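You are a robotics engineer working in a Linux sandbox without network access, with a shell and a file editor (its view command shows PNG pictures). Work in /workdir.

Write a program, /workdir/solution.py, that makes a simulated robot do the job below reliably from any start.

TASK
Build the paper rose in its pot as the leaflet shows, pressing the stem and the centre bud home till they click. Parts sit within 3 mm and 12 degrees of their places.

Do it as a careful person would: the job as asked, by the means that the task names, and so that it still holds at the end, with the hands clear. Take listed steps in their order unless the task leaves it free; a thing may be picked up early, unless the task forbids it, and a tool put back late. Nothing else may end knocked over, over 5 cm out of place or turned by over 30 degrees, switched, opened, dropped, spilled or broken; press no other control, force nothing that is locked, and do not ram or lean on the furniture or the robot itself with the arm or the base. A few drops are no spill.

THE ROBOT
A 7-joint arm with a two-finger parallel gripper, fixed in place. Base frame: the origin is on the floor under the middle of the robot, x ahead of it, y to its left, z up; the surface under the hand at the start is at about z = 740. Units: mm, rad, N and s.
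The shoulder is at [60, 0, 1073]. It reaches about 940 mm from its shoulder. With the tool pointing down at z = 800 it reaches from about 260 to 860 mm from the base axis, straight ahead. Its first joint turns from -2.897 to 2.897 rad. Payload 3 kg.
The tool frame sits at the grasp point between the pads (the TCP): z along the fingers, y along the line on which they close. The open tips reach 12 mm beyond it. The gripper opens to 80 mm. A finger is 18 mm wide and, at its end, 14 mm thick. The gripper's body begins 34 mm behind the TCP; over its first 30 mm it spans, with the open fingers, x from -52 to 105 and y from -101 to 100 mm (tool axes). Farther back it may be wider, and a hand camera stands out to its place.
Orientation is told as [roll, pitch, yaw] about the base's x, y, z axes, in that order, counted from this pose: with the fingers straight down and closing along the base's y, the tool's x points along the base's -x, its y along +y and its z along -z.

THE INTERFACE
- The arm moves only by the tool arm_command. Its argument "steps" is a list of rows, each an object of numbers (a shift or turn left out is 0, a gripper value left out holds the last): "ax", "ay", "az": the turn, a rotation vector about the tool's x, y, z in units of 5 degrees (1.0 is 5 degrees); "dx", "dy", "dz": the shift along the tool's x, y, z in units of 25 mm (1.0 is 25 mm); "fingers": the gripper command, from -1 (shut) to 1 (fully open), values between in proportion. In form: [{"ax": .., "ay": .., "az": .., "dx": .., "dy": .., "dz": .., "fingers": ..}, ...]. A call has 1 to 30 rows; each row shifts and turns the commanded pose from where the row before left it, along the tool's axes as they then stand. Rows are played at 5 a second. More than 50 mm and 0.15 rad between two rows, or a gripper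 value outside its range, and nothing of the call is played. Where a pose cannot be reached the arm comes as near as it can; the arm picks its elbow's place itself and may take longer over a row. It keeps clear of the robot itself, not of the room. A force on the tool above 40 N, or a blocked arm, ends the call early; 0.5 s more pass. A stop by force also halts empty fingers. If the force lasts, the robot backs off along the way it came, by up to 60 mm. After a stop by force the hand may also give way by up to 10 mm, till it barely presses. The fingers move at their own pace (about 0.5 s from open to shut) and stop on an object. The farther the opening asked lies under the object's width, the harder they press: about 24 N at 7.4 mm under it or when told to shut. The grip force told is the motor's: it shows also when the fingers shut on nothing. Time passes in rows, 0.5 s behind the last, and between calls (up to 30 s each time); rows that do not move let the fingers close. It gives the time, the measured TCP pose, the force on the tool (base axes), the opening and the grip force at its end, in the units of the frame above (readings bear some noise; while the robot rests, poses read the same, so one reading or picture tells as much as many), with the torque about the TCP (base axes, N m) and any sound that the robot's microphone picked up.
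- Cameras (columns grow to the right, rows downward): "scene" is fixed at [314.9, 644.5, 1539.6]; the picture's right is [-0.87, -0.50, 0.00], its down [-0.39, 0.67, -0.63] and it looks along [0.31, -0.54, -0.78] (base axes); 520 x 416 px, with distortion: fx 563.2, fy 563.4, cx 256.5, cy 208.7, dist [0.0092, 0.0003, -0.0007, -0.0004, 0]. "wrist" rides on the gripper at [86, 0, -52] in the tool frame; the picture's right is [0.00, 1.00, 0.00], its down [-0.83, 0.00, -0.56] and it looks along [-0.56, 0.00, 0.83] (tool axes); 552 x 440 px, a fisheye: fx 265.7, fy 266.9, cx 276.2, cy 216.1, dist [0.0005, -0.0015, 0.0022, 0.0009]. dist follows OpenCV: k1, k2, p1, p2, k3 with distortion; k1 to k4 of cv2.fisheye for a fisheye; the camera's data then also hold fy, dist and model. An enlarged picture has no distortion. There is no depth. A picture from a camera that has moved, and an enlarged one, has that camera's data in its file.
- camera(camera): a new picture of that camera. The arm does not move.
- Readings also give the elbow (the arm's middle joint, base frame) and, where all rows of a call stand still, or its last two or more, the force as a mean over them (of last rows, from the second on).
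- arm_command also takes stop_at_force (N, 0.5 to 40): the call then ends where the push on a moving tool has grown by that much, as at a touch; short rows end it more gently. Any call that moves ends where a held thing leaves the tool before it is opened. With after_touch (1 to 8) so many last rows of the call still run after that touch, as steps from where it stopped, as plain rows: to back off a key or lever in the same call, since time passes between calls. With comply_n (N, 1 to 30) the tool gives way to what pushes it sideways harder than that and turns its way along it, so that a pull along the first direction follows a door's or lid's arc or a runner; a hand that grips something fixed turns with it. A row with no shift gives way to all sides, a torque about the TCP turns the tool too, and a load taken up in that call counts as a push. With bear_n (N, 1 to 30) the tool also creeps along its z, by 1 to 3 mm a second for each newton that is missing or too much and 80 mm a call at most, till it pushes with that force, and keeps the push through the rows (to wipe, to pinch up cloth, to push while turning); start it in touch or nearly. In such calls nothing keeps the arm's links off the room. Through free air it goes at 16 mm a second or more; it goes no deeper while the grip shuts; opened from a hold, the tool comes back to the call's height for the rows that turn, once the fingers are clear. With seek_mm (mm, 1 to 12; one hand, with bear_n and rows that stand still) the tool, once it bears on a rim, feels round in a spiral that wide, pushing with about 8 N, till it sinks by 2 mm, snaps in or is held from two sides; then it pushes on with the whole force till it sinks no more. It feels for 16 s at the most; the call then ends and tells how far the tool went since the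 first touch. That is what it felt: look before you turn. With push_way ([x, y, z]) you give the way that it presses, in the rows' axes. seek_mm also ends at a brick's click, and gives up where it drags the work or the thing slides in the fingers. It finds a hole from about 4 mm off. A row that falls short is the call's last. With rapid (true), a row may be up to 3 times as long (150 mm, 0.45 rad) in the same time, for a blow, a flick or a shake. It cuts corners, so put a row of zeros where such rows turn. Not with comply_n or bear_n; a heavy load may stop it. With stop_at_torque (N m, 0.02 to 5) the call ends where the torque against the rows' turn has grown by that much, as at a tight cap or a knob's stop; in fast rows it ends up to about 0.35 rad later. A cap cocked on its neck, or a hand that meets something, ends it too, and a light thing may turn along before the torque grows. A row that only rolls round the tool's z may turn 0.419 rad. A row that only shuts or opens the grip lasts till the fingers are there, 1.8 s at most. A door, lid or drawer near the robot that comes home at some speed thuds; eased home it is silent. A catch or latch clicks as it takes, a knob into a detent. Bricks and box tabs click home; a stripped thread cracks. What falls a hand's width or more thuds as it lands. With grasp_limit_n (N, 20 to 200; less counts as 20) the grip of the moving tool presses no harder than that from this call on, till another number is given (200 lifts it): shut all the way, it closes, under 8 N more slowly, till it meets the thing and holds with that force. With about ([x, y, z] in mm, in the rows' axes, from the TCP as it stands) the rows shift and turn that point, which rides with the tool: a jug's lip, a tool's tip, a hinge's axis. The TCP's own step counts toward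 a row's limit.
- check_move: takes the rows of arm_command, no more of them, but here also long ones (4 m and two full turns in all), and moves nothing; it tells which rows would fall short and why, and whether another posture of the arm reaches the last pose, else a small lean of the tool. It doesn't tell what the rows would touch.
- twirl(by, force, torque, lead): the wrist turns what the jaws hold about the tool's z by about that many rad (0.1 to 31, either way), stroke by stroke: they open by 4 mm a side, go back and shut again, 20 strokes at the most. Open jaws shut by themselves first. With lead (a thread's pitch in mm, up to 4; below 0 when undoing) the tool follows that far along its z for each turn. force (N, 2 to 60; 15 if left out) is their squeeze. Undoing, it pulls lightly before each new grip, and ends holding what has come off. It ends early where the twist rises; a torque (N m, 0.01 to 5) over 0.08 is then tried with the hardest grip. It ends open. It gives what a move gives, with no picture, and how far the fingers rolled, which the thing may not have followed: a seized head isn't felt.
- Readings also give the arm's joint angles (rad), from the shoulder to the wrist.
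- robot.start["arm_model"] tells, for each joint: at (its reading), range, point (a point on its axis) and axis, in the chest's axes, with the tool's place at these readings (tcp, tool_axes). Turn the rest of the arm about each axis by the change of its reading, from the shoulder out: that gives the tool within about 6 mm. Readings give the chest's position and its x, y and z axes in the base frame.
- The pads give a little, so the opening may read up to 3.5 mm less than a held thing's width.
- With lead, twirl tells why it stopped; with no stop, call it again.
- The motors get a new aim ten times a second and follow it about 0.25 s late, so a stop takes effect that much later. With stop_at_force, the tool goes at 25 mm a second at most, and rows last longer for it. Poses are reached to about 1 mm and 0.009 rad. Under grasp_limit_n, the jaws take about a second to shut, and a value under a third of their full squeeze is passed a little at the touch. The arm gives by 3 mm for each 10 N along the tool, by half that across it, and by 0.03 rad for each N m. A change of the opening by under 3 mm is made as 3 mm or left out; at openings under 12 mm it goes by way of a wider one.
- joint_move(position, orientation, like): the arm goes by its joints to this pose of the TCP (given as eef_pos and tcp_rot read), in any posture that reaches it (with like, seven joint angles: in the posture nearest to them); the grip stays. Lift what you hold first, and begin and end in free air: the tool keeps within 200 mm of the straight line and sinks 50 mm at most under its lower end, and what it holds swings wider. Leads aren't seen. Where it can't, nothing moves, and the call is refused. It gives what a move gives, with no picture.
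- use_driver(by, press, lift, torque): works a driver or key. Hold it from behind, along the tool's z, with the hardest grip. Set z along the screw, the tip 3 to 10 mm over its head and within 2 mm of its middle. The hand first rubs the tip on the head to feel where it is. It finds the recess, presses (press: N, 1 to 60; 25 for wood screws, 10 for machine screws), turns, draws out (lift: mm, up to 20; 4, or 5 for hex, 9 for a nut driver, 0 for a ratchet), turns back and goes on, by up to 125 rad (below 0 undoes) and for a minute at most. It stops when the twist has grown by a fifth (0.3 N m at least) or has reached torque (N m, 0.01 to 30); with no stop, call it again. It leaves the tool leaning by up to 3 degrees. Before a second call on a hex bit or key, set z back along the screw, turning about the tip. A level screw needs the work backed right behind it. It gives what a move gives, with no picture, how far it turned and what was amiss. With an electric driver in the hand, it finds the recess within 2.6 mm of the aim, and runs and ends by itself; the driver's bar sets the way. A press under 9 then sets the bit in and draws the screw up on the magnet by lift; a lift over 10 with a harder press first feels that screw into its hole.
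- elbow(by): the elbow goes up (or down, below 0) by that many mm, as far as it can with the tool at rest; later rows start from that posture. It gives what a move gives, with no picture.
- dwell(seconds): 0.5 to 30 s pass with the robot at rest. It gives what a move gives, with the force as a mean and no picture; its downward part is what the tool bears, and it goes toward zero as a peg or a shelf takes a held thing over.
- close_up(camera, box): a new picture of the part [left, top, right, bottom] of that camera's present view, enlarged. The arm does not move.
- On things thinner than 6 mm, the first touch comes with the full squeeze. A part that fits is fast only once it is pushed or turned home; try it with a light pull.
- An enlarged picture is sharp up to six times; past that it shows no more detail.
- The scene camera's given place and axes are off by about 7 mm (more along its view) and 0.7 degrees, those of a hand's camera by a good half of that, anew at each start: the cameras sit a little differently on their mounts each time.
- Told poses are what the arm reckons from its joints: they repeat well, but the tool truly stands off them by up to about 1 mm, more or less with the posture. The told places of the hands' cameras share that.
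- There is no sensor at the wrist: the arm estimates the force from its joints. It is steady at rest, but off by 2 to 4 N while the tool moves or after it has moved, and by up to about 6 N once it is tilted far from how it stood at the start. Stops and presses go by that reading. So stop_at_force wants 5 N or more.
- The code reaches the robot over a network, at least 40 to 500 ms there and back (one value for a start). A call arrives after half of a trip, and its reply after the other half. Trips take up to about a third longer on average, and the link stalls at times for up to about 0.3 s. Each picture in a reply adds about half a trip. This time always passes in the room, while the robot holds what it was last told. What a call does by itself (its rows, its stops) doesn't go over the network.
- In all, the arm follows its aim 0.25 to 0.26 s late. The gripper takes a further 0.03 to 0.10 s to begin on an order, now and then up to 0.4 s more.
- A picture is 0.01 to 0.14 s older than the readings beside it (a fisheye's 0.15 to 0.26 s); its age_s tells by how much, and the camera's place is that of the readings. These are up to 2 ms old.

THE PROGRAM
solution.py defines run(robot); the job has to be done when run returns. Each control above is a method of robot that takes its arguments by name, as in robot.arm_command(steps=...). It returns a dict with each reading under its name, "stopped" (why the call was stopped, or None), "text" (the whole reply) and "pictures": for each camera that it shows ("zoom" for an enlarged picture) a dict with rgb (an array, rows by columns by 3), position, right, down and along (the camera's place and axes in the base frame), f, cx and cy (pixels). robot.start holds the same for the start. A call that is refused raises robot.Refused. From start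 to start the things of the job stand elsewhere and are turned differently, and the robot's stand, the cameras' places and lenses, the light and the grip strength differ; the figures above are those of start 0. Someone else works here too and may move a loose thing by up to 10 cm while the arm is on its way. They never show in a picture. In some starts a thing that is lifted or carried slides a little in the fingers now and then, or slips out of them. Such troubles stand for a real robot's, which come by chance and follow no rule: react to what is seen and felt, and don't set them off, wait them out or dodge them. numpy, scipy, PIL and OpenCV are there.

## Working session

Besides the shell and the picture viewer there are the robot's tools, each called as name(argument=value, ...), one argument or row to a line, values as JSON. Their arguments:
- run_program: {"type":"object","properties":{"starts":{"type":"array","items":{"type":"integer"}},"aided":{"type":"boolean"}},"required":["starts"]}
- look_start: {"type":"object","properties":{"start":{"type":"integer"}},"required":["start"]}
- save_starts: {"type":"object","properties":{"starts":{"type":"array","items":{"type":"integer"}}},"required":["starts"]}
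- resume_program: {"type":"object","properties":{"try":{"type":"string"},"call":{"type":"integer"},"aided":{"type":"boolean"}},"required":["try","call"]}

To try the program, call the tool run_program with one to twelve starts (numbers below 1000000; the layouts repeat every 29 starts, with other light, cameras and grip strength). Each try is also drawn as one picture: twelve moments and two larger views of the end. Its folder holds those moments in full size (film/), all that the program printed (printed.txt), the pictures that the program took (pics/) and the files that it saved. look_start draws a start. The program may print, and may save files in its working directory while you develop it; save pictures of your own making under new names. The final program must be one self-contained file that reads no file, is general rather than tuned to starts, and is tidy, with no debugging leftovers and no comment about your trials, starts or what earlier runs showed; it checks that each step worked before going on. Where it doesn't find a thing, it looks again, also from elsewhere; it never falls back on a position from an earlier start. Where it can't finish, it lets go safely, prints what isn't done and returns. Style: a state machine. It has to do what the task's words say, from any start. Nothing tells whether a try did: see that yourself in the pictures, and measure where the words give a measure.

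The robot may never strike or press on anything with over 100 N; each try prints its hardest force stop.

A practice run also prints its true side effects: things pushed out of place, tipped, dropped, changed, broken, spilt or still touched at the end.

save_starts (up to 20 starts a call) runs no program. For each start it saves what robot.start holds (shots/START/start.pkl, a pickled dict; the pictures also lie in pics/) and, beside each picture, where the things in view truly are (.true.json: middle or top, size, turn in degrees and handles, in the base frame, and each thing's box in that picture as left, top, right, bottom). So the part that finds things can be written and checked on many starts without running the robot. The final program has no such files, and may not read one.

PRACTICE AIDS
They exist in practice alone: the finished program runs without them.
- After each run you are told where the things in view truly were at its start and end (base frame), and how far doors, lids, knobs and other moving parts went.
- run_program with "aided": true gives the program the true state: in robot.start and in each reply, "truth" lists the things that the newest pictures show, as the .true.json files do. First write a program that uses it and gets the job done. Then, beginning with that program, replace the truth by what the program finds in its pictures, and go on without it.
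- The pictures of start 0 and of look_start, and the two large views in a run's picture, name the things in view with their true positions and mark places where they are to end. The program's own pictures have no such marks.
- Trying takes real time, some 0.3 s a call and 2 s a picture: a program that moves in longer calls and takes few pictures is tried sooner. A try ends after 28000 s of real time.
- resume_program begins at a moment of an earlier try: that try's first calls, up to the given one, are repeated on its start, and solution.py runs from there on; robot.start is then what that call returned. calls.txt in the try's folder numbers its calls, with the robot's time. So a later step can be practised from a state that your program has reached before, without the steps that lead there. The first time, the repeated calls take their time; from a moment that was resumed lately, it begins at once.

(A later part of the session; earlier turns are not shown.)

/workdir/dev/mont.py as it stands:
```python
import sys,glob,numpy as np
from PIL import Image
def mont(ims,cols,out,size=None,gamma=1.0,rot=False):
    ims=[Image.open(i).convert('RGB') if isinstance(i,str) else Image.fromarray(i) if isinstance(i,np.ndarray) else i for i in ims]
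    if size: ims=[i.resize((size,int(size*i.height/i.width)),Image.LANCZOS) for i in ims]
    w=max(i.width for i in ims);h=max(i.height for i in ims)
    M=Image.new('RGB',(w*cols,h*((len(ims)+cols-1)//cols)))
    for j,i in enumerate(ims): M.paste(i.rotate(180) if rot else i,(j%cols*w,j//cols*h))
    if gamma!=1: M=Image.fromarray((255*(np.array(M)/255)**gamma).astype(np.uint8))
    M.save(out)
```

```bash
cd /workdir; cat src/m6_build.py
```

```text
# ---------------------------------------------------------------- the state machine

CLEAR, HOVER = 28, 4         # heights over the stem's tip at which a part is measured and lined up
SEARCH = [(0, 0), (1.1, 0), (-1.1, 0), (0, 1.1), (0, -1.1), (2.2, 0), (-2.2, 0), (1.3, 1.3), (-1.3, -1.3),
          (1.3, -1.3), (-1.3, 1.3)]
SETBACKS_FOR_A_PART, SETBACKS_IN_ALL = 8, 24


class Builder:
    """Each state is a method that does one step, checks it and returns the next state."""

    def __init__(self, robot):
        self.robot = robot
        self.arm = Arm(robot)
        self.eye = Eye(self.arm)
        self.site = Site(pose())
        self.pilot = Pilot(self.arm, self.eye, self.site)
        self.planner = Planner(self.arm, self.eye, self.site)
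        self.calibrated = self.bud_seen = False
        self.part = STEM            # the part being dealt with
        self.grip = None            # the grip chosen for it
        self.hold = None            # its pose in the tool frame while it is held
        self.misjudged = None       # the error with which pictures give that pose
        self.good_fit = 0.0         # the quality of fit that shows that it has not shifted
        self.goal = None            # the pose in which it begins to go on
        self.presses = 0            # how often it has been pressed since it went on
        self.released = set()       # the parts that have been let go over their places
        self.setbacks = []          # the part that was due at each setback
        self.not_found = []         # (part, place) where a close look did not find that part

    def run(self):
        state = self.find_board
        while state:
            try:
                state = state()
            except (Setback, self.robot.Refused) as trouble:
                print(f"{self.part.name}: {trouble}")
                if state in (self.give_up, self.finish):
                    break
                self.setbacks.append(self.due())
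                hopeless = (self.setbacks.count(self.due()) > SETBACKS_FOR_A_PART
                            or len(self.setbacks) > SETBACKS_IN_ALL)
                state = self.give_up if hopeless else self.recover
        missing = [part.name for part in PARTS if part not in self.site.placed]
        print("Not done: " + ", ".join(missing) if missing else "The rose is built.")

    def due(self):
        return next((part for part in PARTS if part not in self.site.placed), None)

    # ------------------------------------------------------------ finding things

    def find_board(self):
        height = TABLE_TOP + BOARD_THICKNESS
        views = [View(self.robot.camera(camera="scene")["pictures"]["scene"])]
        if len(self.setbacks) % 2 and not self.calibrated:
            views = []
            for way in yawed(rad([-40, 10, 60])):
                self.arm.move(pose(way @ HAND_DOWN, way @ [440, 0, height + 380]))
                views.append(self.eye.wide())
        board = board_from_afar(views, height)
        if board is None:
            raise Setback("the board is not in sight")
        self.site.set_board(board)
        self.site.trace_board(self.overviews())
        self.site.loose = {} if self.site.placed else {STEM: self.site.board @ pose(place=HOLDER_ON_BOARD)}
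        return self.calibrate

    def overviews(self, y=-60):
        places = [-220, 0, 220]
        if self.site.on_board(self.arm.tool[:3, 3])[0] > 0:
            places.reverse()
        return [self.pilot.overview(x, y) for x in places]

    def calibrate(self):
        """Finds the pot and the camera's true place on the hand from views of the pot from several sides."""
        site, pot, views = self.site, self.site.pot[:3, 3], []
        for turns, distance, columns in (([90, 70, 110, -110], 190, [-25, 25]), ([-30, -15, 0], 190, [-25, 25]),
                                         ([-15, 0], 340, [0])):
            rotations = tool_rotations(outward_leans(pot, [0, 10, 20]), bearing(pot) + rad(turns))
            views += self.pilot.look(pot, 62, self.pilot.viewpoints(pot, rotations, [-12], [distance], columns))
        views = [view.behind(site.rose((POT,))) for view in views] if site.placed else views
        fits = {depth: Fit(POT, site.pot, [view.moved_to(view.told @ pose(place=depth * UP)) for view in views],
                           [8, 8, 0.3, 1e-3, 1e-3, 1e-4], 0, 14, [3, 3, 6, 0.006, 0.006, 0.006],
                           (None, None, 8, 6, 4, 3, 2, 2)) for depth in (0, 4, -4, 8, -8)}
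        depth = max(fits, key=lambda depth: fits[depth].quality)
        if fits[depth].quality < 0.45:
            raise Setback("the pot is not where it seemed to be")
        self.eye.correction = pose(place=depth * UP) @ fits[depth].correction
        site.set_board(shifted(site.board, (fits[depth].frame[:3, 3] - pot) * [1, 1, 0]))
        self.calibrated = True
        return self.survey

    def survey(self):
        """Tells from wide pictures which part lies where, looking farther afield while one is missing."""
        site, views = self.site, []
        in_holder = STEM not in site.placed and not any(part is STEM for part, _ in self.not_found)
        wanted = [part for part in PARTS if part not in site.placed and not (part is STEM and in_holder)]
        for y in (-60, -300):
            views += self.overviews(y)
            blobs = site.survey(views)
            cost = np.full((len(wanted), len(blobs) + len(wanted)), 12.0)
            for (i, part), (j, blob) in product(enumerate(wanted), enumerate(blobs)):
                misses = sum(other is part and norm(place - blob.place) < 25 for other, place in self.not_found)
                cost[i, j] = blob.mismatch(part) + 3 * misses
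            site.loose = {wanted[i]: blobs[j].frame(wanted[i], site.board)
                          for i, j in zip(*linear_sum_assignment(cost)) if j < len(blobs)}
            if len(site.loose) == len(wanted):
                break
        if in_holder:
            site.loose[STEM] = site.board @ pose(place=HOLDER_ON_BOARD)
        site.map_clutter()
        return self.choose

    def choose(self):
        """Takes the parts in the leaflet's order, but sees early whether the rose would shut the bud in."""
        if self.due() is None:
            return self.finish
        self.part = self.due()
        if self.part is SPRIG and BUD in self.site.loose and not self.bud_seen:
            self.part, self.bud_seen = BUD, True
        return self.locate

    def locate(self):
        """Measures the part's pose in two enlarged pictures."""
        part, site = self.part, self.site
        missed = part not in site.loose or any(other is part for other, _ in self.not_found)
        if missed and part in self.released and self.setbacks.count(part) % 2:
            return self.verify
        guess = site.loose.get(part, pose(turn([0, rad(90) * (part is STEM), 0]), site.pot[:3, 3]))
        target = place_of(guess, part.shape.middle)
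        turned = rad(25) * (self.setbacks.count(self.due()) % 3 - 1 if self.setbacks else 0)
        if part is STEM and tilt_of(guess) < 0.2:
            views = self.pilot.look_twice(place_of(guess, 85 * UP), 28, turned)
            fit = Fit(STEM_TIP, guess, views, [3, 3, 1, 0.02, 0.02, 1e-4], STEM_LENGTH, 8)
        else:
            views = self.pilot.look_twice(target, part.shape.radius + 12, turned)
            fit = pose_on_table(part, views, site.tint, target, site.levels(target, part.shape.radius))
        if fit is None or fit.quality < 0.5:
            self.not_found.append((part, target))
            raise Setback("it is not where it was expected")
        site.loose[part] = site.rested(part, fit.frame)
        if part is not self.due() and Planner(self.arm, self.eye, site.before_last()).grips(part, site.loose[part]):
            return self.choose
        return self.reach

    # ------------------------------------------------------------ picking up

    def reach(self):
        """Brings the open hand to the part and makes sure that the part is still there."""
        part, frame = self.part, self.site.loose[self.part]
        for self.grip in self.planner.grips(part, frame)[:12]:
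            tool = frame @ self.grip.tool
            self.arm.set_opening(self.grip.width + GAPE)
            if self.pilot.travel(tool @ pose(place=-APPROACH * UP), then=[tool, shifted(tool, 45 * UP)]):
                break
        else:
            raise Setback("no grip is in reach")
        view = self.eye.zoom(place_of(frame, part.shape.middle), part.shape.radius + 8)
        fit = Fit(part.shape, frame, [view], [2, 2, 0.7, 0.03, 0.03, 0.1], part.grip[2], 3)
        if fit.quality < 0.4:
            raise Setback("it has moved")
        self.site.loose[part] = fit.frame
        return self.grasp

    def grasp(self):
        part, arm, site = self.part, self.arm, self.site
        frame = site.loose[part]
        tool = pose(arm.aim[:3, :3], (frame @ self.grip.tool)[:3, 3])
        arm.move_exactly(tool @ pose(place=-22 * UP))
        if arm.feel(arm.aim @ pose(place=22 * UP), 8, 3):
            raise Setback("the hand met something on its way to the grip")
        arm.set_opening(part.pinch, grasp_limit_n=20)
        arm.settle()
        if not (arm.is_holding() and self.grip.width - 8 < arm.width < self.grip.width + 3):
            arm.set_opening(self.grip.width + GAPE)
            raise Setback("the fingers did not close on it as they should")
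        self.set_hold(inv(arm.tool) @ site.loose.pop(part))
        self.gauge_hold()
        on_stem = norm((frame[:3, 3] - site.mouth())[:2]) < 5
        arm.move(shifted(arm.aim, (site.mouth()[2] - frame[2, 3] + 15 if on_stem else 45) * UP), 15)
        return self.inspect

    def set_hold(self, hold):
        self.hold = hold
        self.pilot.load = np.zeros((0, 3)) if hold is None else carried(hold, self.part.shape.points[::5])

    def gauge_hold(self):
        """One picture tells a part's distance poorly, so its error is noted while the part still lies where it was."""
        self.misjudged = np.zeros(3)
        frame, quality = self.fit_hold()
        self.good_fit = np.clip(quality - 0.07, self.part.clear_fit, 0.85)
        seen, known = [place_of(hold, self.part.shape.middle) for hold in (frame, self.hold)]
        ray = (seen - self.eye.mount[:3, 3]) / norm(seen - self.eye.mount[:3, 3])
        if quality > 0.55 and norm(seen - known) < 4:
            self.misjudged = 0.8 * ray * (ray @ (seen - known))

    def fit_hold(self, *changes):
        """The held part's pose and the quality of its fit. Unless the fit is good at once, the part is also tried
        as changed in the hand: slid down (mm), pitched between the pads and turned on its axis (degrees)."""
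        part, pads, best = self.part, pose(place=7 * UP), None
        view = self.eye.zoom(place_of(self.arm.tool @ self.hold, part.shape.middle), part.shape.radius + 10)
        view = view.behind(self.site.rose()).moved_to(self.eye.mount)
        for slide, pitch, yaw in ((0, 0, 0),) + changes:
            guess = pads @ pose(turn([0, rad(pitch), 0])) @ inv(pads) @ self.hold @ pose(yawed(rad(yaw)))
            guess = shifted(guess, self.misjudged - slide * self.arm.tool[2, :3])
            fit = Fit(part.shape, guess, [view], [2, 1.5, 2, 0.06, 0.12, 0.1], part.grip[2])
            if best is None and fit.quality > self.good_fit and part is not STEM:
                return shifted(fit.frame, -self.misjudged), fit.quality
            best = fit if best is None or fit.quality > best.quality + 0.02 else best
        return shifted(best.frame, -self.misjudged), best.quality

    def measure_hold(self):
        slides = (0, 4, 8, 13) if self.part is STEM else (0, 6)
        yaws = (0, -16, 16) if self.part.period else (0,)
        frame, quality = self.fit_hold(*product(slides, (0, -9, 9, -19, 19, -31, 31, -45, 45), yaws))
        if quality < 0.5:
            raise Setback("it cannot be made out in the hand")
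        self.set_hold(frame)

    def inspect(self):
        """Measures how the part sits in the hand, and sees whether it can go on like that."""
        self.measure_hold()
        if self.part is not self.due():
            return self.put_down
        return self.aim

    def put_down(self):
        """Sets the part on a free spot, from which it can be taken in a better way."""
        for tool in self.planner.put_downs(self.part, self.hold)[:10]:
            if self.pilot.travel(shifted(tool, 35 * UP), then=[tool]):
                break
        else:
            raise Setback("there is no spot to put it down")
        self.arm.feel(shifted(tool, -0.5 * UP), 6, 2)
        self.site.loose[self.part] = self.let_go()
        return self.choose

    def let_go(self):
        """Opens the fingers and rises clear; returns the pose in which the part was left."""
        frame = self.arm.tool @ self.hold
        self.arm.set_opening(self.grip.width + GAPE)
        self.set_hold(None)
        self.rise()
        return frame

    def rise(self):
        """Goes straight up till the hand and its load are clear of what is under them."""
        tools = shifted(self.arm.aim, np.outer(np.arange(30, 131, 10), UP))
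        room = Room(self.site)
        clear = room.gap(tools, self.pilot.points(), room.wide) > 15
        self.arm.move(tools[np.argmax(np.r_[clear[:-1], True])], 15)

    # ------------------------------------------------------------ putting on

    def aim(self):
        """Measures where the stem's tip, or the hole in the pot, is with the hand turned as it will be there."""
        part, site = self.part, self.site
        tools, cost = self.planner.mountings(part, inv(self.hold)[None])
        for tool in tools[0, ranked(cost[0])[:5]]:
            if self.planner.depth(part, tool) >= 3 and self.pilot.route(shifted(tool, CLEAR * UP), Room(site)):
                break
        else:
            return self.put_down
        radius = 62 if part is STEM else 40 if tool_tilt(tool) > rad(30) else 22
        views = self.pilot.look_like(site.mouth(), radius, tool)
        views = [view.behind(part.shape.mesh_at(view.camera @ inv(self.eye.mount) @ self.hold)) for view in views]
        if part is STEM:
            guess = site.pot
            fit = Fit(POT, guess, views, [3, 3, 0.5, 1e-3, 1e-3, 1e-4], 0)
        else:
            guess = site.placed[STEM]
            fit = Fit(STEM_TIP, guess, [view.behind(site.rose((STEM,))) for view in views],
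                      [2, 2, 0.5, 1e-3, 1e-3, 1e-4], STEM_LENGTH, 3)
            if fit.quality < 0.45:
                guess = site.pot
                rose = site.rose()
                fit = Fit(Shape([(carried(inv(guess), rose[0]), rose[1])]), guess, views,
                          [2, 2, 0.7, 1e-3, 1e-3, 1e-4], STEM_TOP, 3)
        if fit.quality < 0.35:
            raise Setback("the place where it goes on cannot be made out")
        self.goal = shifted(tool @ self.hold, (fit.frame - guess)[:3, 3])
        return self.thread

    def thread(self):
        """Lowers the part on to the stem, or the stem into the pot, trying a little aside where it misses."""
        part, arm = self.part, self.arm
        sight = (self.goal @ inv(self.hold) @ self.eye.mount)[:3, 3] - self.goal[:3, 3]
        for offset in SEARCH:
            goal = shifted(self.goal, yawed(bearing(sight)) @ (*offset, 0))
            if not self.pilot.travel(shifted(goal @ inv(self.hold), CLEAR * UP)):
                raise Setback("there is no way to the pot")
            self.measure_hold()
            tool = goal @ inv(self.hold)
            depth = self.planner.depth(part, tool)
            if depth < 2.5 or angle_between(tool, arm.aim) > rad(15):
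                raise Setback("it has turned in the hand")
            arm.move(shifted(tool, CLEAR * UP))
            arm.clicked = False
            if not arm.feel(shifted(tool, (HOVER + 2) * UP), 8, 5):
                arm.move_exactly(shifted(tool, HOVER * UP))
                arm.feel(shifted(arm.aim, -(HOVER + min(depth, 8)) * UP), 6)
            sunk = goal[2, 3] - (arm.tool @ self.hold)[2, 3]
            if sunk > min(depth - 1, 2.6) and self.is_on(goal):
                arm.feel(shifted(arm.aim, -(depth - sunk) * UP), 6, 3)
                return self.push_stem if part is STEM else self.release
            arm.move(shifted(arm.aim, (sunk + CLEAR) * UP), 15)
        raise Setback("it does not go on")

    def is_on(self, goal):
        """Whether the part has sunk with the hand, rather than given way in the fingers."""
        frame, quality = self.fit_hold()
        sunk = goal[2, 3] - (self.arm.tool @ frame)[2, 3]
        return quality < 0.45 or (sunk > 1.5 and angle_between(frame, self.hold) < rad(6))

    def push_stem(self):
        if not self.arm.clicked:
            self.arm.feel(shifted(self.arm.aim, -10 * UP), 20)
        return self.release

    def release(self):
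        """Lets the part go. The calyx is pushed on to its seat first, so that its sepals cannot cling to a finger."""
        part, site, arm = self.part, self.site, self.arm
        high = (arm.tool @ self.hold)[2, 3] - site.home(part)[2, 3]
        if part is CALYX and high < 4:
            arm.feel(shifted(arm.aim, -(high + 4) * UP), 10)
        site.loose[part], self.presses = self.let_go(), 0
        self.released.add(part)
        return self.press if part is STEM and not arm.clicked else self.verify

    def press(self):
        """Pushes the stem or the bud home with the shut fingertips; the height at which they stop tells if it is."""
        part, site, arm = self.part, self.site, self.arm
        home = place_of(site.home(part), (STEM_LENGTH if part is STEM else BUD_LENGTH) * UP) + 12 * UP
        site.loose[part] = shifted(site.home(part), 4 * UP)
        self.presses += 1
        arm.set_opening(0)
        for rotation in tool_rotations(outward_leans(home, [0, 8]), bearing(home) + rad([0, 90])):
            if self.pilot.travel(pose(rotation, home + 30 * UP), then=[pose(rotation, home)]):
                break
        else:
            raise Setback("it cannot be reached to press it")
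        arm.move(pose(rotation, home + 16 * UP))
        for force in (12, 22, 30):
            arm.feel(pose(rotation, home - 8 * UP), force)
            high = arm.tool[2, 3] - home[2]
            arm.move(shifted(arm.aim, 5 * UP))
            if arm.clicked or high < -3:
                break
        arm.move(pose(rotation, home + 30 * UP))
        if part is STEM:
            return self.verify
        del site.loose[part]
        if not -3 < high < (2 if arm.clicked else 0.8):
            raise Setback("it is not home")
        site.placed[part] = site.home(part)
        return self.choose

    def verify(self):
        """Looks whether the part is in its seat; if it is on but not seated, it is taken again."""
        part, site = self.part, self.site
        if part is BUD:
            return self.press
        fit = self.fit_on_rose(site.loose.pop(part, site.home(part)))
        home = site.home(part)
        if fit.quality < 0.45:
            raise Setback("it is not to be seen in its place")
        high = fit.frame[2, 3] - home[2, 3]
        if part is STEM and high < 5 and not self.arm.clicked and self.presses < 2:
            return self.press
        if high < (1 if part is STEM and not self.arm.clicked else 2.2) and difference(part, home, fit.frame) < rad(9):
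            site.placed[part] = fit.frame
            return self.choose
        site.loose[part] = fit.frame
        return self.reach

    def fit_on_rose(self, left):
        """The fit of the part on the stem, or of the stem in the pot, where it was left in about that pose."""
        part, site = self.part, self.site
        home = site.home(part)
        target = place_of(home, (STEM_LENGTH - 5) * UP if part is STEM else part.shape.middle)
        upright = pose(yawed(bearing(target)) @ HAND_DOWN, target)
        views = self.pilot.look_like(target, 30 if part is STEM else part.shape.radius + 12, upright)
        views = [view.behind(site.rose()) for view in views]
        yaw = lean_and_yaw(left[:3, :3])[1]
        turns = [0] + list(np.arange(1, part.period / rad(12) - 0.1) * rad(12))
        best = None
        for high, turned in product((0, 4, 9, 16), turns):
            guess = pose(yawed(yaw + turned), home[:3, 3] + high * UP)
            if part is STEM:
                fit = Fit(STEM_TIP, guess, views, [2, 2, 3, 0.02, 0.02, 1e-4], STEM_LENGTH)
            else:
                fit = Fit(part.shape, guess, views, [1, 1, 3, 0.06, 0.06, 0.15], 0, 3)
            best = fit if best is None or fit.quality > best.quality else best
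            if best.quality > 0.68:
                break
        return best

    # ------------------------------------------------------------ setbacks and endings

    def recover(self):
        """Gets clear, sees whether the part is still in the hand, and goes on from there."""
        self.arm.settle()
        self.arm.aim = self.arm.tool.copy()
        if not self.calibrated:
            return self.find_board
        if not self.arm.is_holding():
            self.set_hold(None)
        self.rise()
        if self.hold is None:
            return self.survey if self.setbacks.count(self.due()) % 3 else self.find_board
        return self.put_down if self.setbacks.count(self.due()) % 3 == 0 else self.inspect

    def give_up(self):
        """Sets down what the hand holds: on a free spot, or failing that straight below."""
        self.recover()
        if self.hold is not None:
            try:
                self.put_down()
            except (Setback, self.robot.Refused):
                self.arm.feel(shifted(self.arm.aim, (TABLE_TOP - self.arm.aim[2, 3]) * UP), 6, 5)
                self.let_go()
        return self.finish

    def finish(self):
        """Leaves the open hand well clear of the rose."""
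        self.arm.move(shifted(self.arm.aim, 50 * UP))
        self.arm.set_opening(80)


def run(robot):
    Builder(robot).run()
```

```bash
cd /workdir; for s in 7 10 20; do echo == $s; cut -c1-220 runs/028_start$s/trace.txt | head -42; done
```

```text
== 7
0 t13 find_board stem cpu0.7 w80.0/0 tilt+15  
14 t38 calibrate stem cpu4.0 w80.0/0 tilt+0 [pot q0.64 -2.0,6.1,0.0 -0,-0,0] 
38 t54 survey stem cpu0.5 w80.0/0 tilt+15  
50 t61 locate stem cpu0.2 w80.0/0 tilt+0 [tip q0.95 0.2,0.3,-0.6 -0,-0,-0] 
58 t69 reach stem cpu1.4 w13.8/0 tilt+0 [ste q0.84 -0.7,-0.7,-0.2 0,-0,-0] 
64 t78 grasp stem cpu0.1 w5.4/20 tilt+0 [ste q0.78 -0.3,0.2,-0.7 1,-1,-0] 
71 t79 inspect stem cpu1.6 w5.4/20 tilt+0 [ste q0.94 0.3,0.2,1.2 0,1,1] [ste q0.94 0.3,0.2,1.2 0,1,1] [ste q0.91 0.5,0.3,0.6 1,7,-0] [ste q0.71 0.3,0.2,1.7 1,1,1] [ste q0.72 0.3,0.3,-0.5 1,8,0] [ste q0.61 0.2,0.0,1.9 -0,
73 t89 aim stem cpu0.6 w5.4/19 tilt-0 [pot q0.81 0.3,-0.1,-0.1 -0,-0,-0] 
      feel False [0.9 0.3 6.1]
      feel False [ 0.2  0.1 -7.7]
      feel False [  0.1  -0.3 -19. ]
82 t107 thread stem cpu2.0 w5.4/20 tilt+0 [ste q0.99 -0.2,-0.1,0.2 -0,-0,1] [ste q0.99 -0.2,-0.1,0.2 -0,-0,1] [ste q0.91 -0.0,-0.0,-0.5 -0,6,-0] [ste q0.65 -0.3,-0.1,0.7 -0,2,2] [ste q0.72 -0.3,0.1,-1.5 1,5,-0] [ste q0.6
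      call 95 {'stop_at_force': 20} z866.4 ['heard: snap']
      feel False [ -1.9  -0.3 -22.4]
94 t109 push_stem stem cpu0.0 w5.4/20 tilt-0  
95 t112 release stem cpu0.0 w14.4/0 tilt+0  
97 t119 verify stem cpu0.3 w14.4/0 tilt+0 [tip q0.93 0.3,0.2,-1.2 0,0,-0] 
105 t130 locate centr cpu1.1 w14.4/0 tilt+0 [cen q0.95 -0.0,0.2,0.0 11,-13,4] 
115 t141 locate leaf  cpu1.1 w14.4/0 tilt-15 [lea q0.92 5.2,2.2,-2.8 4,-4,-6] 
125 t155 reach leaf  cpu1.7 w21.4/0 tilt+5 [lea q0.95 0.2,-0.1,-0.3 1,-0,0] 
133 t169 grasp leaf  cpu0.1 w12.4/19 tilt+5 [lea q0.90 0.9,0.7,0.3 1,1,-9] 
145 t170 inspect leaf  cpu0.1 w12.4/18 tilt+5 [lea q0.93 0.3,0.7,0.8 1,1,-9] 
      call 150 swing off [ 0.1  0.   0.  -0.  -0.  -0.  -0.7]
147 t178 aim leaf  cpu0.7 w0.0/0 tilt-1  SETBACK a move ended early: the held thing left the tool; the commanded pose is now the measured one
150 t180 recover leaf  cpu0.0 w0.0/0 tilt-2  
152 t195 survey leaf  cpu0.6 w0.0/0 tilt+15  
165 t203 locate leaf  cpu1.0 w0.0/0 tilt-0 [lea q0.82 -0.3,0.2,4.0 -32,-11,-1] 
173 t211 reach leaf  cpu0.5 w21.0/0 tilt+35 [lea q0.85 -0.4,-0.1,-0.1 0,0,0] 
179 t224 grasp leaf  cpu0.1 w12.6/20 tilt+35 [lea q0.86 1.3,0.3,0.9 0,0,1] 
190 t225 inspect leaf  cpu0.1 w12.6/19 tilt+35 [lea q0.85 1.2,0.3,0.9 0,0,1] 
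192 t239 aim leaf  cpu0.6 w12.6/19 tilt-75 [tip q0.97 0.2,-0.2,0.0 -0,-0,0] 
      feel False [-0.5  0.2  5.9]
      feel False [-1.1 -0.3 -8.4]
      feel False [ -1.1   0.3 -20.7]
202 t259 thread leaf  cpu0.3 w12.6/19 tilt-75 [lea q0.93 -0.4,-0.0,0.3 0,-0,-0] [lea q0.90 0.0,0.1,-0.0 -0,-0,-0] 
219 t261 release leaf  cpu0.0 w20.6/0 tilt-75  
221 t273 verify leaf  cpu0.4 w20.6/0 tilt+0 [lea q0.93 -0.3,0.0,-1.0 -0,0,0] 
232 t273 reach leaf  cpu2.1 w20.6/0 tilt+0  SETBACK no grip is in reach
232 t277 recover leaf  cpu0.0 w20.6/0 tilt+0  
233 t303 survey leaf  cpu1.5 w20.6/0 tilt+15  
259 t312 locate leaf  cpu1.1 w20.6/0 tilt+0 [lea q0.87 2.8,0.1,-8.6 16,-19,9] 
268 t312 reach leaf  cpu1.9 w20.6/0 tilt+0  SETBACK no grip is in reach
== 10
0 t10 find_board stem cpu0.7 w80.0/0 tilt+15  
13 t33 calibrate stem cpu4.0 w80.0/0 tilt-0 [pot q0.65 -1.0,0.3,-0.0 -0,-0,0] 
36 t47 survey stem cpu0.6 w80.0/0 tilt+15  
48 t54 locate stem cpu0.2 w80.0/0 tilt+0 [tip q0.95 1.1,-0.2,-0.7 -0,-0,0] 
56 t60 reach stem cpu1.4 w14.0/0 tilt+5 [ste q0.89 -0.7,-0.2,-0.1 -0,1,-1] 
61 t69 grasp stem cpu0.1 w5.3/20 tilt+5 [ste q0.77 0.2,-0.4,0.5 0,-2,-0] 
68 t70 inspect stem cpu1.4 w5.3/20 tilt+5 [ste q0.98 0.1,-0.3,0.3 0,-1,-0] [ste q0.98 0.1,-0.3,0.3 0,-1,-0] [ste q0.96 -0.0,-0.3,-0.2 0,8,0] [ste q0.73 -0.2,-0.4,1.0 -0,-2,2] [ste q0.83 0.2,-0.2,-1.2 1,13,-1] [ste q0.51 
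70 t80 aim stem cpu0.6 w5.3/20 tilt+2 [pot q0.79 0.2,0.2,-0.1 -0,-0,0] 
      feel False [ 0.1 -0.4  5.3]
      feel False [ 0.2 -0.4 -7.6]
      feel False [  0.   -0.4 -19.3]
80 t100 thread stem cpu1.8 w5.3/20 tilt+5 [ste q0.98 -0.1,-0.0,0.1 0,0,0] [ste q0.98 -0.1,-0.0,0.1 0,0,0] [ste q0.87 -0.1,-0.0,-0.4 0,8,0] [ste q0.69 -0.2,0.1,0.7 0,1,2] [ste q0.81 0.1,0.1,-1.4 1,13,-1] [ste q0.76 -0.5,-
      call 98 {'stop_at_force': 20} z867.1 ['heard: snap']
      feel False [ -1.9  -0.  -21.5]
97 t102 push_stem stem cpu0.0 w5.3/20 tilt+5  
98 t105 release stem cpu0.0 w14.3/0 tilt+5  
100 t110 verify stem cpu0.3 w14.3/0 tilt+0 [tip q0.93 0.3,0.0,-0.3 -0,-0,0] 
108 t118 locate centr cpu1.9 w14.3/0 tilt+0 [cen q0.91 0.1,0.2,-0.5 1,-1,3] 
117 t126 locate leaf  cpu1.0 w14.3/0 tilt+0 [lea q0.86 -0.4,-4.2,0.6 18,-8,3] 
126 t135 reach leaf  cpu0.5 w21.3/0 tilt+35 [lea q0.93 -0.3,-0.0,-0.1 -0,-0,-0] 
133 t147 grasp leaf  cpu0.1 w12.7/18 tilt+35 [lea q0.88 0.5,-0.2,0.5 -0,0,0] 
145 t148 inspect leaf  cpu0.1 w12.7/17 tilt+36 [lea q0.90 0.4,-0.1,0.6 -0,-0,0] 
147 t163 aim leaf  cpu0.7 w12.0/18 tilt-75 [tip q0.95 0.0,0.7,0.0 0,0,0] 
157 t166 thread leaf  cpu0.2 w12.0/18 tilt-75 [lea q0.84 -0.1,-0.3,0.6 -17,0,-4] SETBACK it has turned in the hand
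161 t167 recover leaf  cpu0.0 w12.0/18 tilt-75  
162 t168 inspect leaf  cpu0.1 w12.0/18 tilt-75 [lea q0.92 -0.0,0.2,0.0 -2,-1,-1] 
164 t174 aim leaf  cpu0.6 w12.0/17 tilt-75 [tip q0.97 0.1,0.5,0.0 0,0,0] 
      feel False [-0.8  0.5  6.3]
      feel False [-0.3  0.2 -8.5]
      feel False [ -0.4   0.3 -50.8]
172 t192 thread leaf  cpu0.3 w12.0/18 tilt-74 [lea q0.93 2.0,0.1,0.1 -2,-1,-1] [lea q0.91 0.2,-0.0,-0.2 -0,-0,-0] 
186 t194 release leaf  cpu0.0 w21.0/0 tilt-74  
188 t206 verify leaf  cpu0.4 w21.0/0 tilt+0 [lea q0.92 -0.1,0.2,-0.7 -0,0,0] 
200 t206 reach leaf  cpu2.1 w21.0/0 tilt+0  SETBACK no grip is in reach
200 t210 recover leaf  cpu0.0 w21.0/0 tilt+0  
201 t221 survey leaf  cpu0.5 w21.0/0 tilt+15  
213 t231 locate leaf  cpu0.3 w21.0/0 tilt+0  SETBACK it is not where it was expected
223 t232 recover leaf  cpu0.0 w21.0/0 tilt+0  
224 t244 find_board leaf  cpu0.7 w21.0/0 tilt+15  
237 t266 calibrate leaf  cpu4.1 w21.0/0 tilt+0 [pot q0.57 1.0,0.5,0.0 -0,-0,-0] 
261 t280 survey leaf  cpu0.6 w21.0/0 tilt+15  
273 t280 locate leaf  cpu0.0 w21.0/0 tilt+15  
== 20
0 t12 find_board stem cpu0.7 w80.0/0 tilt+15  
14 t34 calibrate stem cpu3.9 w80.0/0 tilt+0 [pot q0.64 4.7,-0.8,-0.0 -0,0,0] 
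37 t48 survey stem cpu0.5 w80.0/0 tilt+15  
49 t54 locate stem cpu0.3 w80.0/0 tilt-0 [tip q0.95 0.2,0.0,-0.7 -0,0,0] 
57 t59 reach stem cpu1.3 w14.0/0 tilt+5 [ste q0.83 -0.7,-0.4,-0.1 -0,1,0] 
62 t68 grasp stem cpu0.1 w5.1/22 tilt+5 [ste q0.82 0.3,0.6,0.5 0,-2,-0] 
69 t69 inspect stem cpu1.5 w5.1/22 tilt+5 [ste q0.96 0.1,0.7,0.3 0,-1,-0] [ste q0.96 0.1,0.7,0.3 0,-1,-0] [ste q0.84 -0.0,0.6,-0.2 0,7,0] [ste q0.71 -1.0,0.6,-0.4 1,-1,0] [ste q0.58 -0.1,0.7,-1.4 0,11,-1] [ste q0.49 0.2,
71 t76 aim stem cpu0.6 w5.1/23 tilt+5 [pot q0.81 0.2,0.2,0.1 -0,-0,-0] 
      feel False [-0.5 -0.9  5.6]
      feel False [ 0.5 -0.6 -7.8]
      feel False [  0.7  -0.3 -19.7]
79 t95 thread stem cpu1.6 w5.1/22 tilt+5 [ste q0.98 -0.1,-0.0,0.0 -0,0,0] [ste q0.98 -0.1,-0.0,0.0 -0,0,0] [ste q0.87 -0.0,-0.0,-0.7 0,7,-1] [ste q0.70 -0.1,0.1,0.9 1,0,2] [ste q0.56 1.1,0.0,0.9 -0,6,0] [ste q0.75 -0.3,0
      call 97 {'stop_at_force': 20} z866.5 ['heard: snap']
      feel False [ -2.1   0.1 -21.9]
96 t98 push_stem stem cpu0.0 w5.1/22 tilt+5  
97 t100 release stem cpu0.0 w14.0/0 tilt+5  
99 t106 verify stem cpu0.3 w14.0/0 tilt-0 [tip q0.93 0.4,0.2,-0.9 -0,0,-0] 
107 t113 locate centr cpu1.7 w14.0/0 tilt+0 [cen q0.90 -0.0,0.3,-1.0 -5,-7,-1] 
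116 t122 locate leaf  cpu1.9 w14.0/0 tilt+0 [lea q0.78 -0.9,3.3,-1.5 -17,-11,-9] 
126 t132 reach leaf  cpu0.5 w21.1/0 tilt+35 [lea q0.92 1.6,0.1,0.0 -0,-1,0] 
133 t145 grasp leaf  cpu0.1 w12.9/17 tilt+35 [lea q0.89 -0.5,0.8,0.2 1,0,1] 
145 t146 inspect leaf  cpu0.1 w12.9/17 tilt+35 [lea q0.90 -0.3,0.8,-0.0 1,0,1] 
147 t160 aim leaf  cpu0.7 w12.9/17 tilt-75 [tip q0.91 -0.1,1.2,0.1 0,0,0] 
      feel False [0.3 0.4 6.2]
      feel True [-0.8 -0.2 -0.6]
      feel False [ 1.2 -0.6  5.9]
      feel False [ 0.9  0.  -8.2]
      feel False [  0.7   0.3 -35.7]
157 t192 thread leaf  cpu0.6 w12.9/18 tilt-76 [lea q0.92 -0.0,0.0,0.1 0,-0,-0] [lea q0.92 -0.0,0.0,0.1 0,1,-0] [lea q0.93 0.1,-0.0,-0.0 0,-0,0] 
189 t195 release leaf  cpu0.0 w20.7/0 tilt-76  
191 t206 verify leaf  cpu0.4 w20.7/0 tilt+0 [lea q0.93 -0.4,0.1,-0.8 -0,0,-1] 
202 t206 reach leaf  cpu2.2 w20.7/0 tilt+0  SETBACK no grip is in reach
202 t210 recover leaf  cpu0.0 w20.7/0 tilt+0  
203 t232 survey leaf  cpu1.4 w20.7/0 tilt+8  
229 t232 locate leaf  cpu0.0 w20.7/0 tilt+8  
229 t242 verify leaf  cpu0.8 w20.7/0 tilt-0 [lea q0.12 -0.1,0.1,-0.6 0,-0,0] [lea q0.15 -0.3,-0.1,-0.7 -0,0,-2] [lea q0.12 -0.1,0.1,-0.8 -0,-0,-0] [lea q0.16 0.1,-0.1,-0.8 -0,-0,5] [lea q0.94 -0.3,0.0,-0.6 -0,0,5] 
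238 t242 reach leaf  cpu2.1 w20.7/0 tilt-0  SETBACK no grip is in reach
238 t246 recover leaf  cpu0.0 w20.7/0 tilt-0  
239 t269 survey leaf  cpu1.4 w20.7/0 tilt+15  
263 t278 locate leaf  cpu1.2 w20.7/0 tilt+0 [lea q0.88 -1.0,-3.4,-5.6 -9,19,-1] 
272 t278 reach leaf  cpu2.1 w20.7/0 tilt+0  SETBACK no grip is in reach
272 t282 recover leaf  cpu0.0 w20.7/0 tilt+0  
```

```bash
cd /workdir; grep -H "left the tool" runs/*/trace.txt | grep SETBACK | cut -c1-150; echo; grep -H "turned in the hand" runs/*/trace.txt | cut -c1-150; sed -n 140,152p runs/028_start7/calls.txt | cut -c1-260; cat dev/ed.py dev/lib.py
```

```text
runs/023_start9/trace.txt:251 t303 thread calyx cpu0.4 w23.8 tilt+3 [cal q0.71 -0.0,0.0,0.2 -1,-1,-4] [cal q0.81 -0.2,-0.1,1.4 -1,4,-9] SETBACK a move
runs/023_start9/trace.txt:299 t348 survey calyx cpu0.1 w0.0 tilt+15  SETBACK a move ended early: stopped in row 7: the held thing left the tool; the c
runs/025_start10/trace.txt:364 t383 aim calyx cpu0.4 w11.8 tilt+0  SETBACK a move ended early: stopped in row 5: the held thing left the tool; the com
runs/025_start10/trace.txt:405 t425 aim calyx cpu0.4 w14.5 tilt+35  SETBACK a move ended early: stopped in row 8: the held thing left the tool; the co
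runs/028_start7/trace.txt:147 t178 aim leaf  cpu0.7 w0.0/0 tilt-1  SETBACK a move ended early: the held thing left the tool; the commanded pose is now

runs/022_start2/trace.txt:270 t323 thread calyx cpu1.3 w38.6 tilt+9 [cal q0.88 -0.6,0.0,0.3 -0,-0,-0] [cal q0.90 0.0,-0.1,-0.8 -0,-8,1] [cal q0.91 0.2
runs/022_start3/trace.txt:229 t274 thread calyx cpu1.8 w38.7 tilt+7 [cal q0.89 -0.5,0.0,0.3 0,-0,-0] [cal q0.90 0.2,-0.0,-0.7 0,-6,0] [cal q0.90 0.1,0
runs/022_start5/trace.txt:206 t287 thread calyx cpu1.4 w38.6 tilt+9 [cal q0.89 -0.5,0.0,0.3 0,-0,-0] [cal q0.90 0.1,-0.0,-0.9 -0,-8,-0] [cal q0.91 0.1
runs/022_start7/trace.txt:485 t562 thread red p cpu0.4 w24.2 tilt-1 [red q0.85 -0.8,0.1,-3.2 -0,-0,-2] SETBACK it has turned in the hand
runs/022_start7/trace.txt:623 t714 thread centr cpu0.2 w15.8 tilt-2 [cen q0.93 0.0,-0.0,0.0 0,1,-0] SETBACK it has turned in the hand
runs/023_start16/trace.txt:207 t265 thread calyx cpu1.9 w37.4 tilt+2 [cal q0.85 -1.2,0.0,0.7 -0,0,-0] [cal q0.86 0.0,0.0,-1.0 0,-7,0] [cal q0.84 0.2,-
runs/023_start16/trace.txt:280 t289 thread calyx cpu0.8 w37.4 tilt+24 [cal q0.86 0.1,0.0,-0.1 0,0,-0] [cal q0.76 1.5,-0.1,-1.2 -0,-13,0] [cal q0.77 1.
runs/023_start9/trace.txt:235 t276 thread calyx cpu1.1 w36.3 tilt+1 [cal q0.67 0.3,1.5,-0.1 1,1,1] [cal q0.58 1.4,1.2,1.4 0,-2,-5] [cal q0.65 0.7,1.5,
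runs/025_start10/trace.txt:725 t746 thread deep  cpu1.1 w32.6 tilt-9 [dee q0.54 0.4,-0.6,-0.4 -2,0,3] [dee q0.57 0.4,-0.4,0.5 -2,-1,5] [dee q0.57 -0.5
runs/028_start10/trace.txt:157 t166 thread leaf  cpu0.2 w12.0/18 tilt-75 [lea q0.84 -0.1,-0.3,0.6 -17,0,-4] SETBACK it has turned in the hand
140 162.5 s arm_command
141 164.8 s arm_command
142 166.1 s arm_command
143 167.3 s dwell
144 167.5 s close_up
145 169.0 s arm_command
146 170.1 s dwell
147 170.3 s close_up
148 174.0 s arm_command
149 176.4 s joint_move
150 178.1 s joint_move
151 179.2 s dwell
152 180.3 s arm_command
import glob
def sub(p,a,b):
    p=glob.glob('/workdir/src/'+p+'*')[0]; s=open(p).read(); assert s.count(a)==1,(p,a,s.count(a)); open(p,'w').write(s.replace(a,b))
def swap(p,start,end,new):
    p=glob.glob('/workdir/src/'+p+'*')[0]; s=open(p).read(); assert s.count(start)==1,(p,start,s.count(start)); a=s.index(start); b=s.index(end,a+1); open(p,'w').write(s[:a]+new+s[b:])
import sys,pickle,json,time,glob,os
for _f in sorted(glob.glob('/workdir/src/m[1-6]*.py')): exec(compile(open(_f).read(),_f,'exec'))
from mont import mont
np.set_printoptions(suppress=True,linewidth=200)
def mkview(d):
    v=View.__new__(View); v.__dict__.update(d)
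    if 'fingers' in d: v.blockers=d['fingers']
    return v
def logs(pat=('018','019')):
    out={}
    for p in pat:
        for f in glob.glob(f'/workdir/runs/{p}_start*/log.pkl'): out[int(f.split('start')[1].split('/')[0])]=pickle.load(open(f,'rb'))
    return dict(sorted(out.items()))
TN={'stem':'rose stem','calyx':'green calyx'}
def tname(p): return TN.get(p.name,p.name)
class Plot:
    def __init__(s,x0,x1,y0,y1,n=700):
        s.r=(x0,x1,y0,y1); s.n=n; s.im=np.full((n,n,3),255,np.uint8)
        for v in np.arange(-4,4,.25):
            a=s.px(v,v); c=(150,150,150) if v%1==0 else (225,225,225)
            cv2.line(s.im,(a[0],0),(a[0],n),c); cv2.line(s.im,(0,a[1]),(n,a[1]),c); cv2.putText(s.im,'%g'%v,(a[0],n-4),0,.35,(0,0,0)); cv2.putText(s.im,'%g'%v,(0,a[1]),0,.35,(0,0,0))
    def px(s,x,y): x0,x1,y0,y1=s.r; return int((x-x0)/(x1-x0)*s.n),int((y1-y)/(y1-y0)*s.n)
    def dots(s,q,c,r=3):
        for x,y in np.reshape(q,(-1,2)): cv2.circle(s.im,s.px(x,y),r,c,-1)
COL=dict(zip([p.name for p in PARTS],[(0,0,0),(0,120,0),(0,255,0),(150,150,150),(230,190,0),(255,150,180),(220,0,200),(110,0,0),(255,0,0)]))

def drawn(shape,frame,view,gamma=.7):
    o=Outline(shape,frame,view,7); im=(255*(view.rgb/255)**gamma).astype(np.uint8)
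    for a,b in zip(o.pixels,o.weights): cv2.circle(im,tuple(np.round(a*8).astype(int)),10,(0,255,255) if b>.5 else (255,255,0),-1,cv2.LINE_AA,3)
    return im
def label(im,t):
    cv2.putText(im,t,(6,26),0,.9,(255,255,255),2); return im
```

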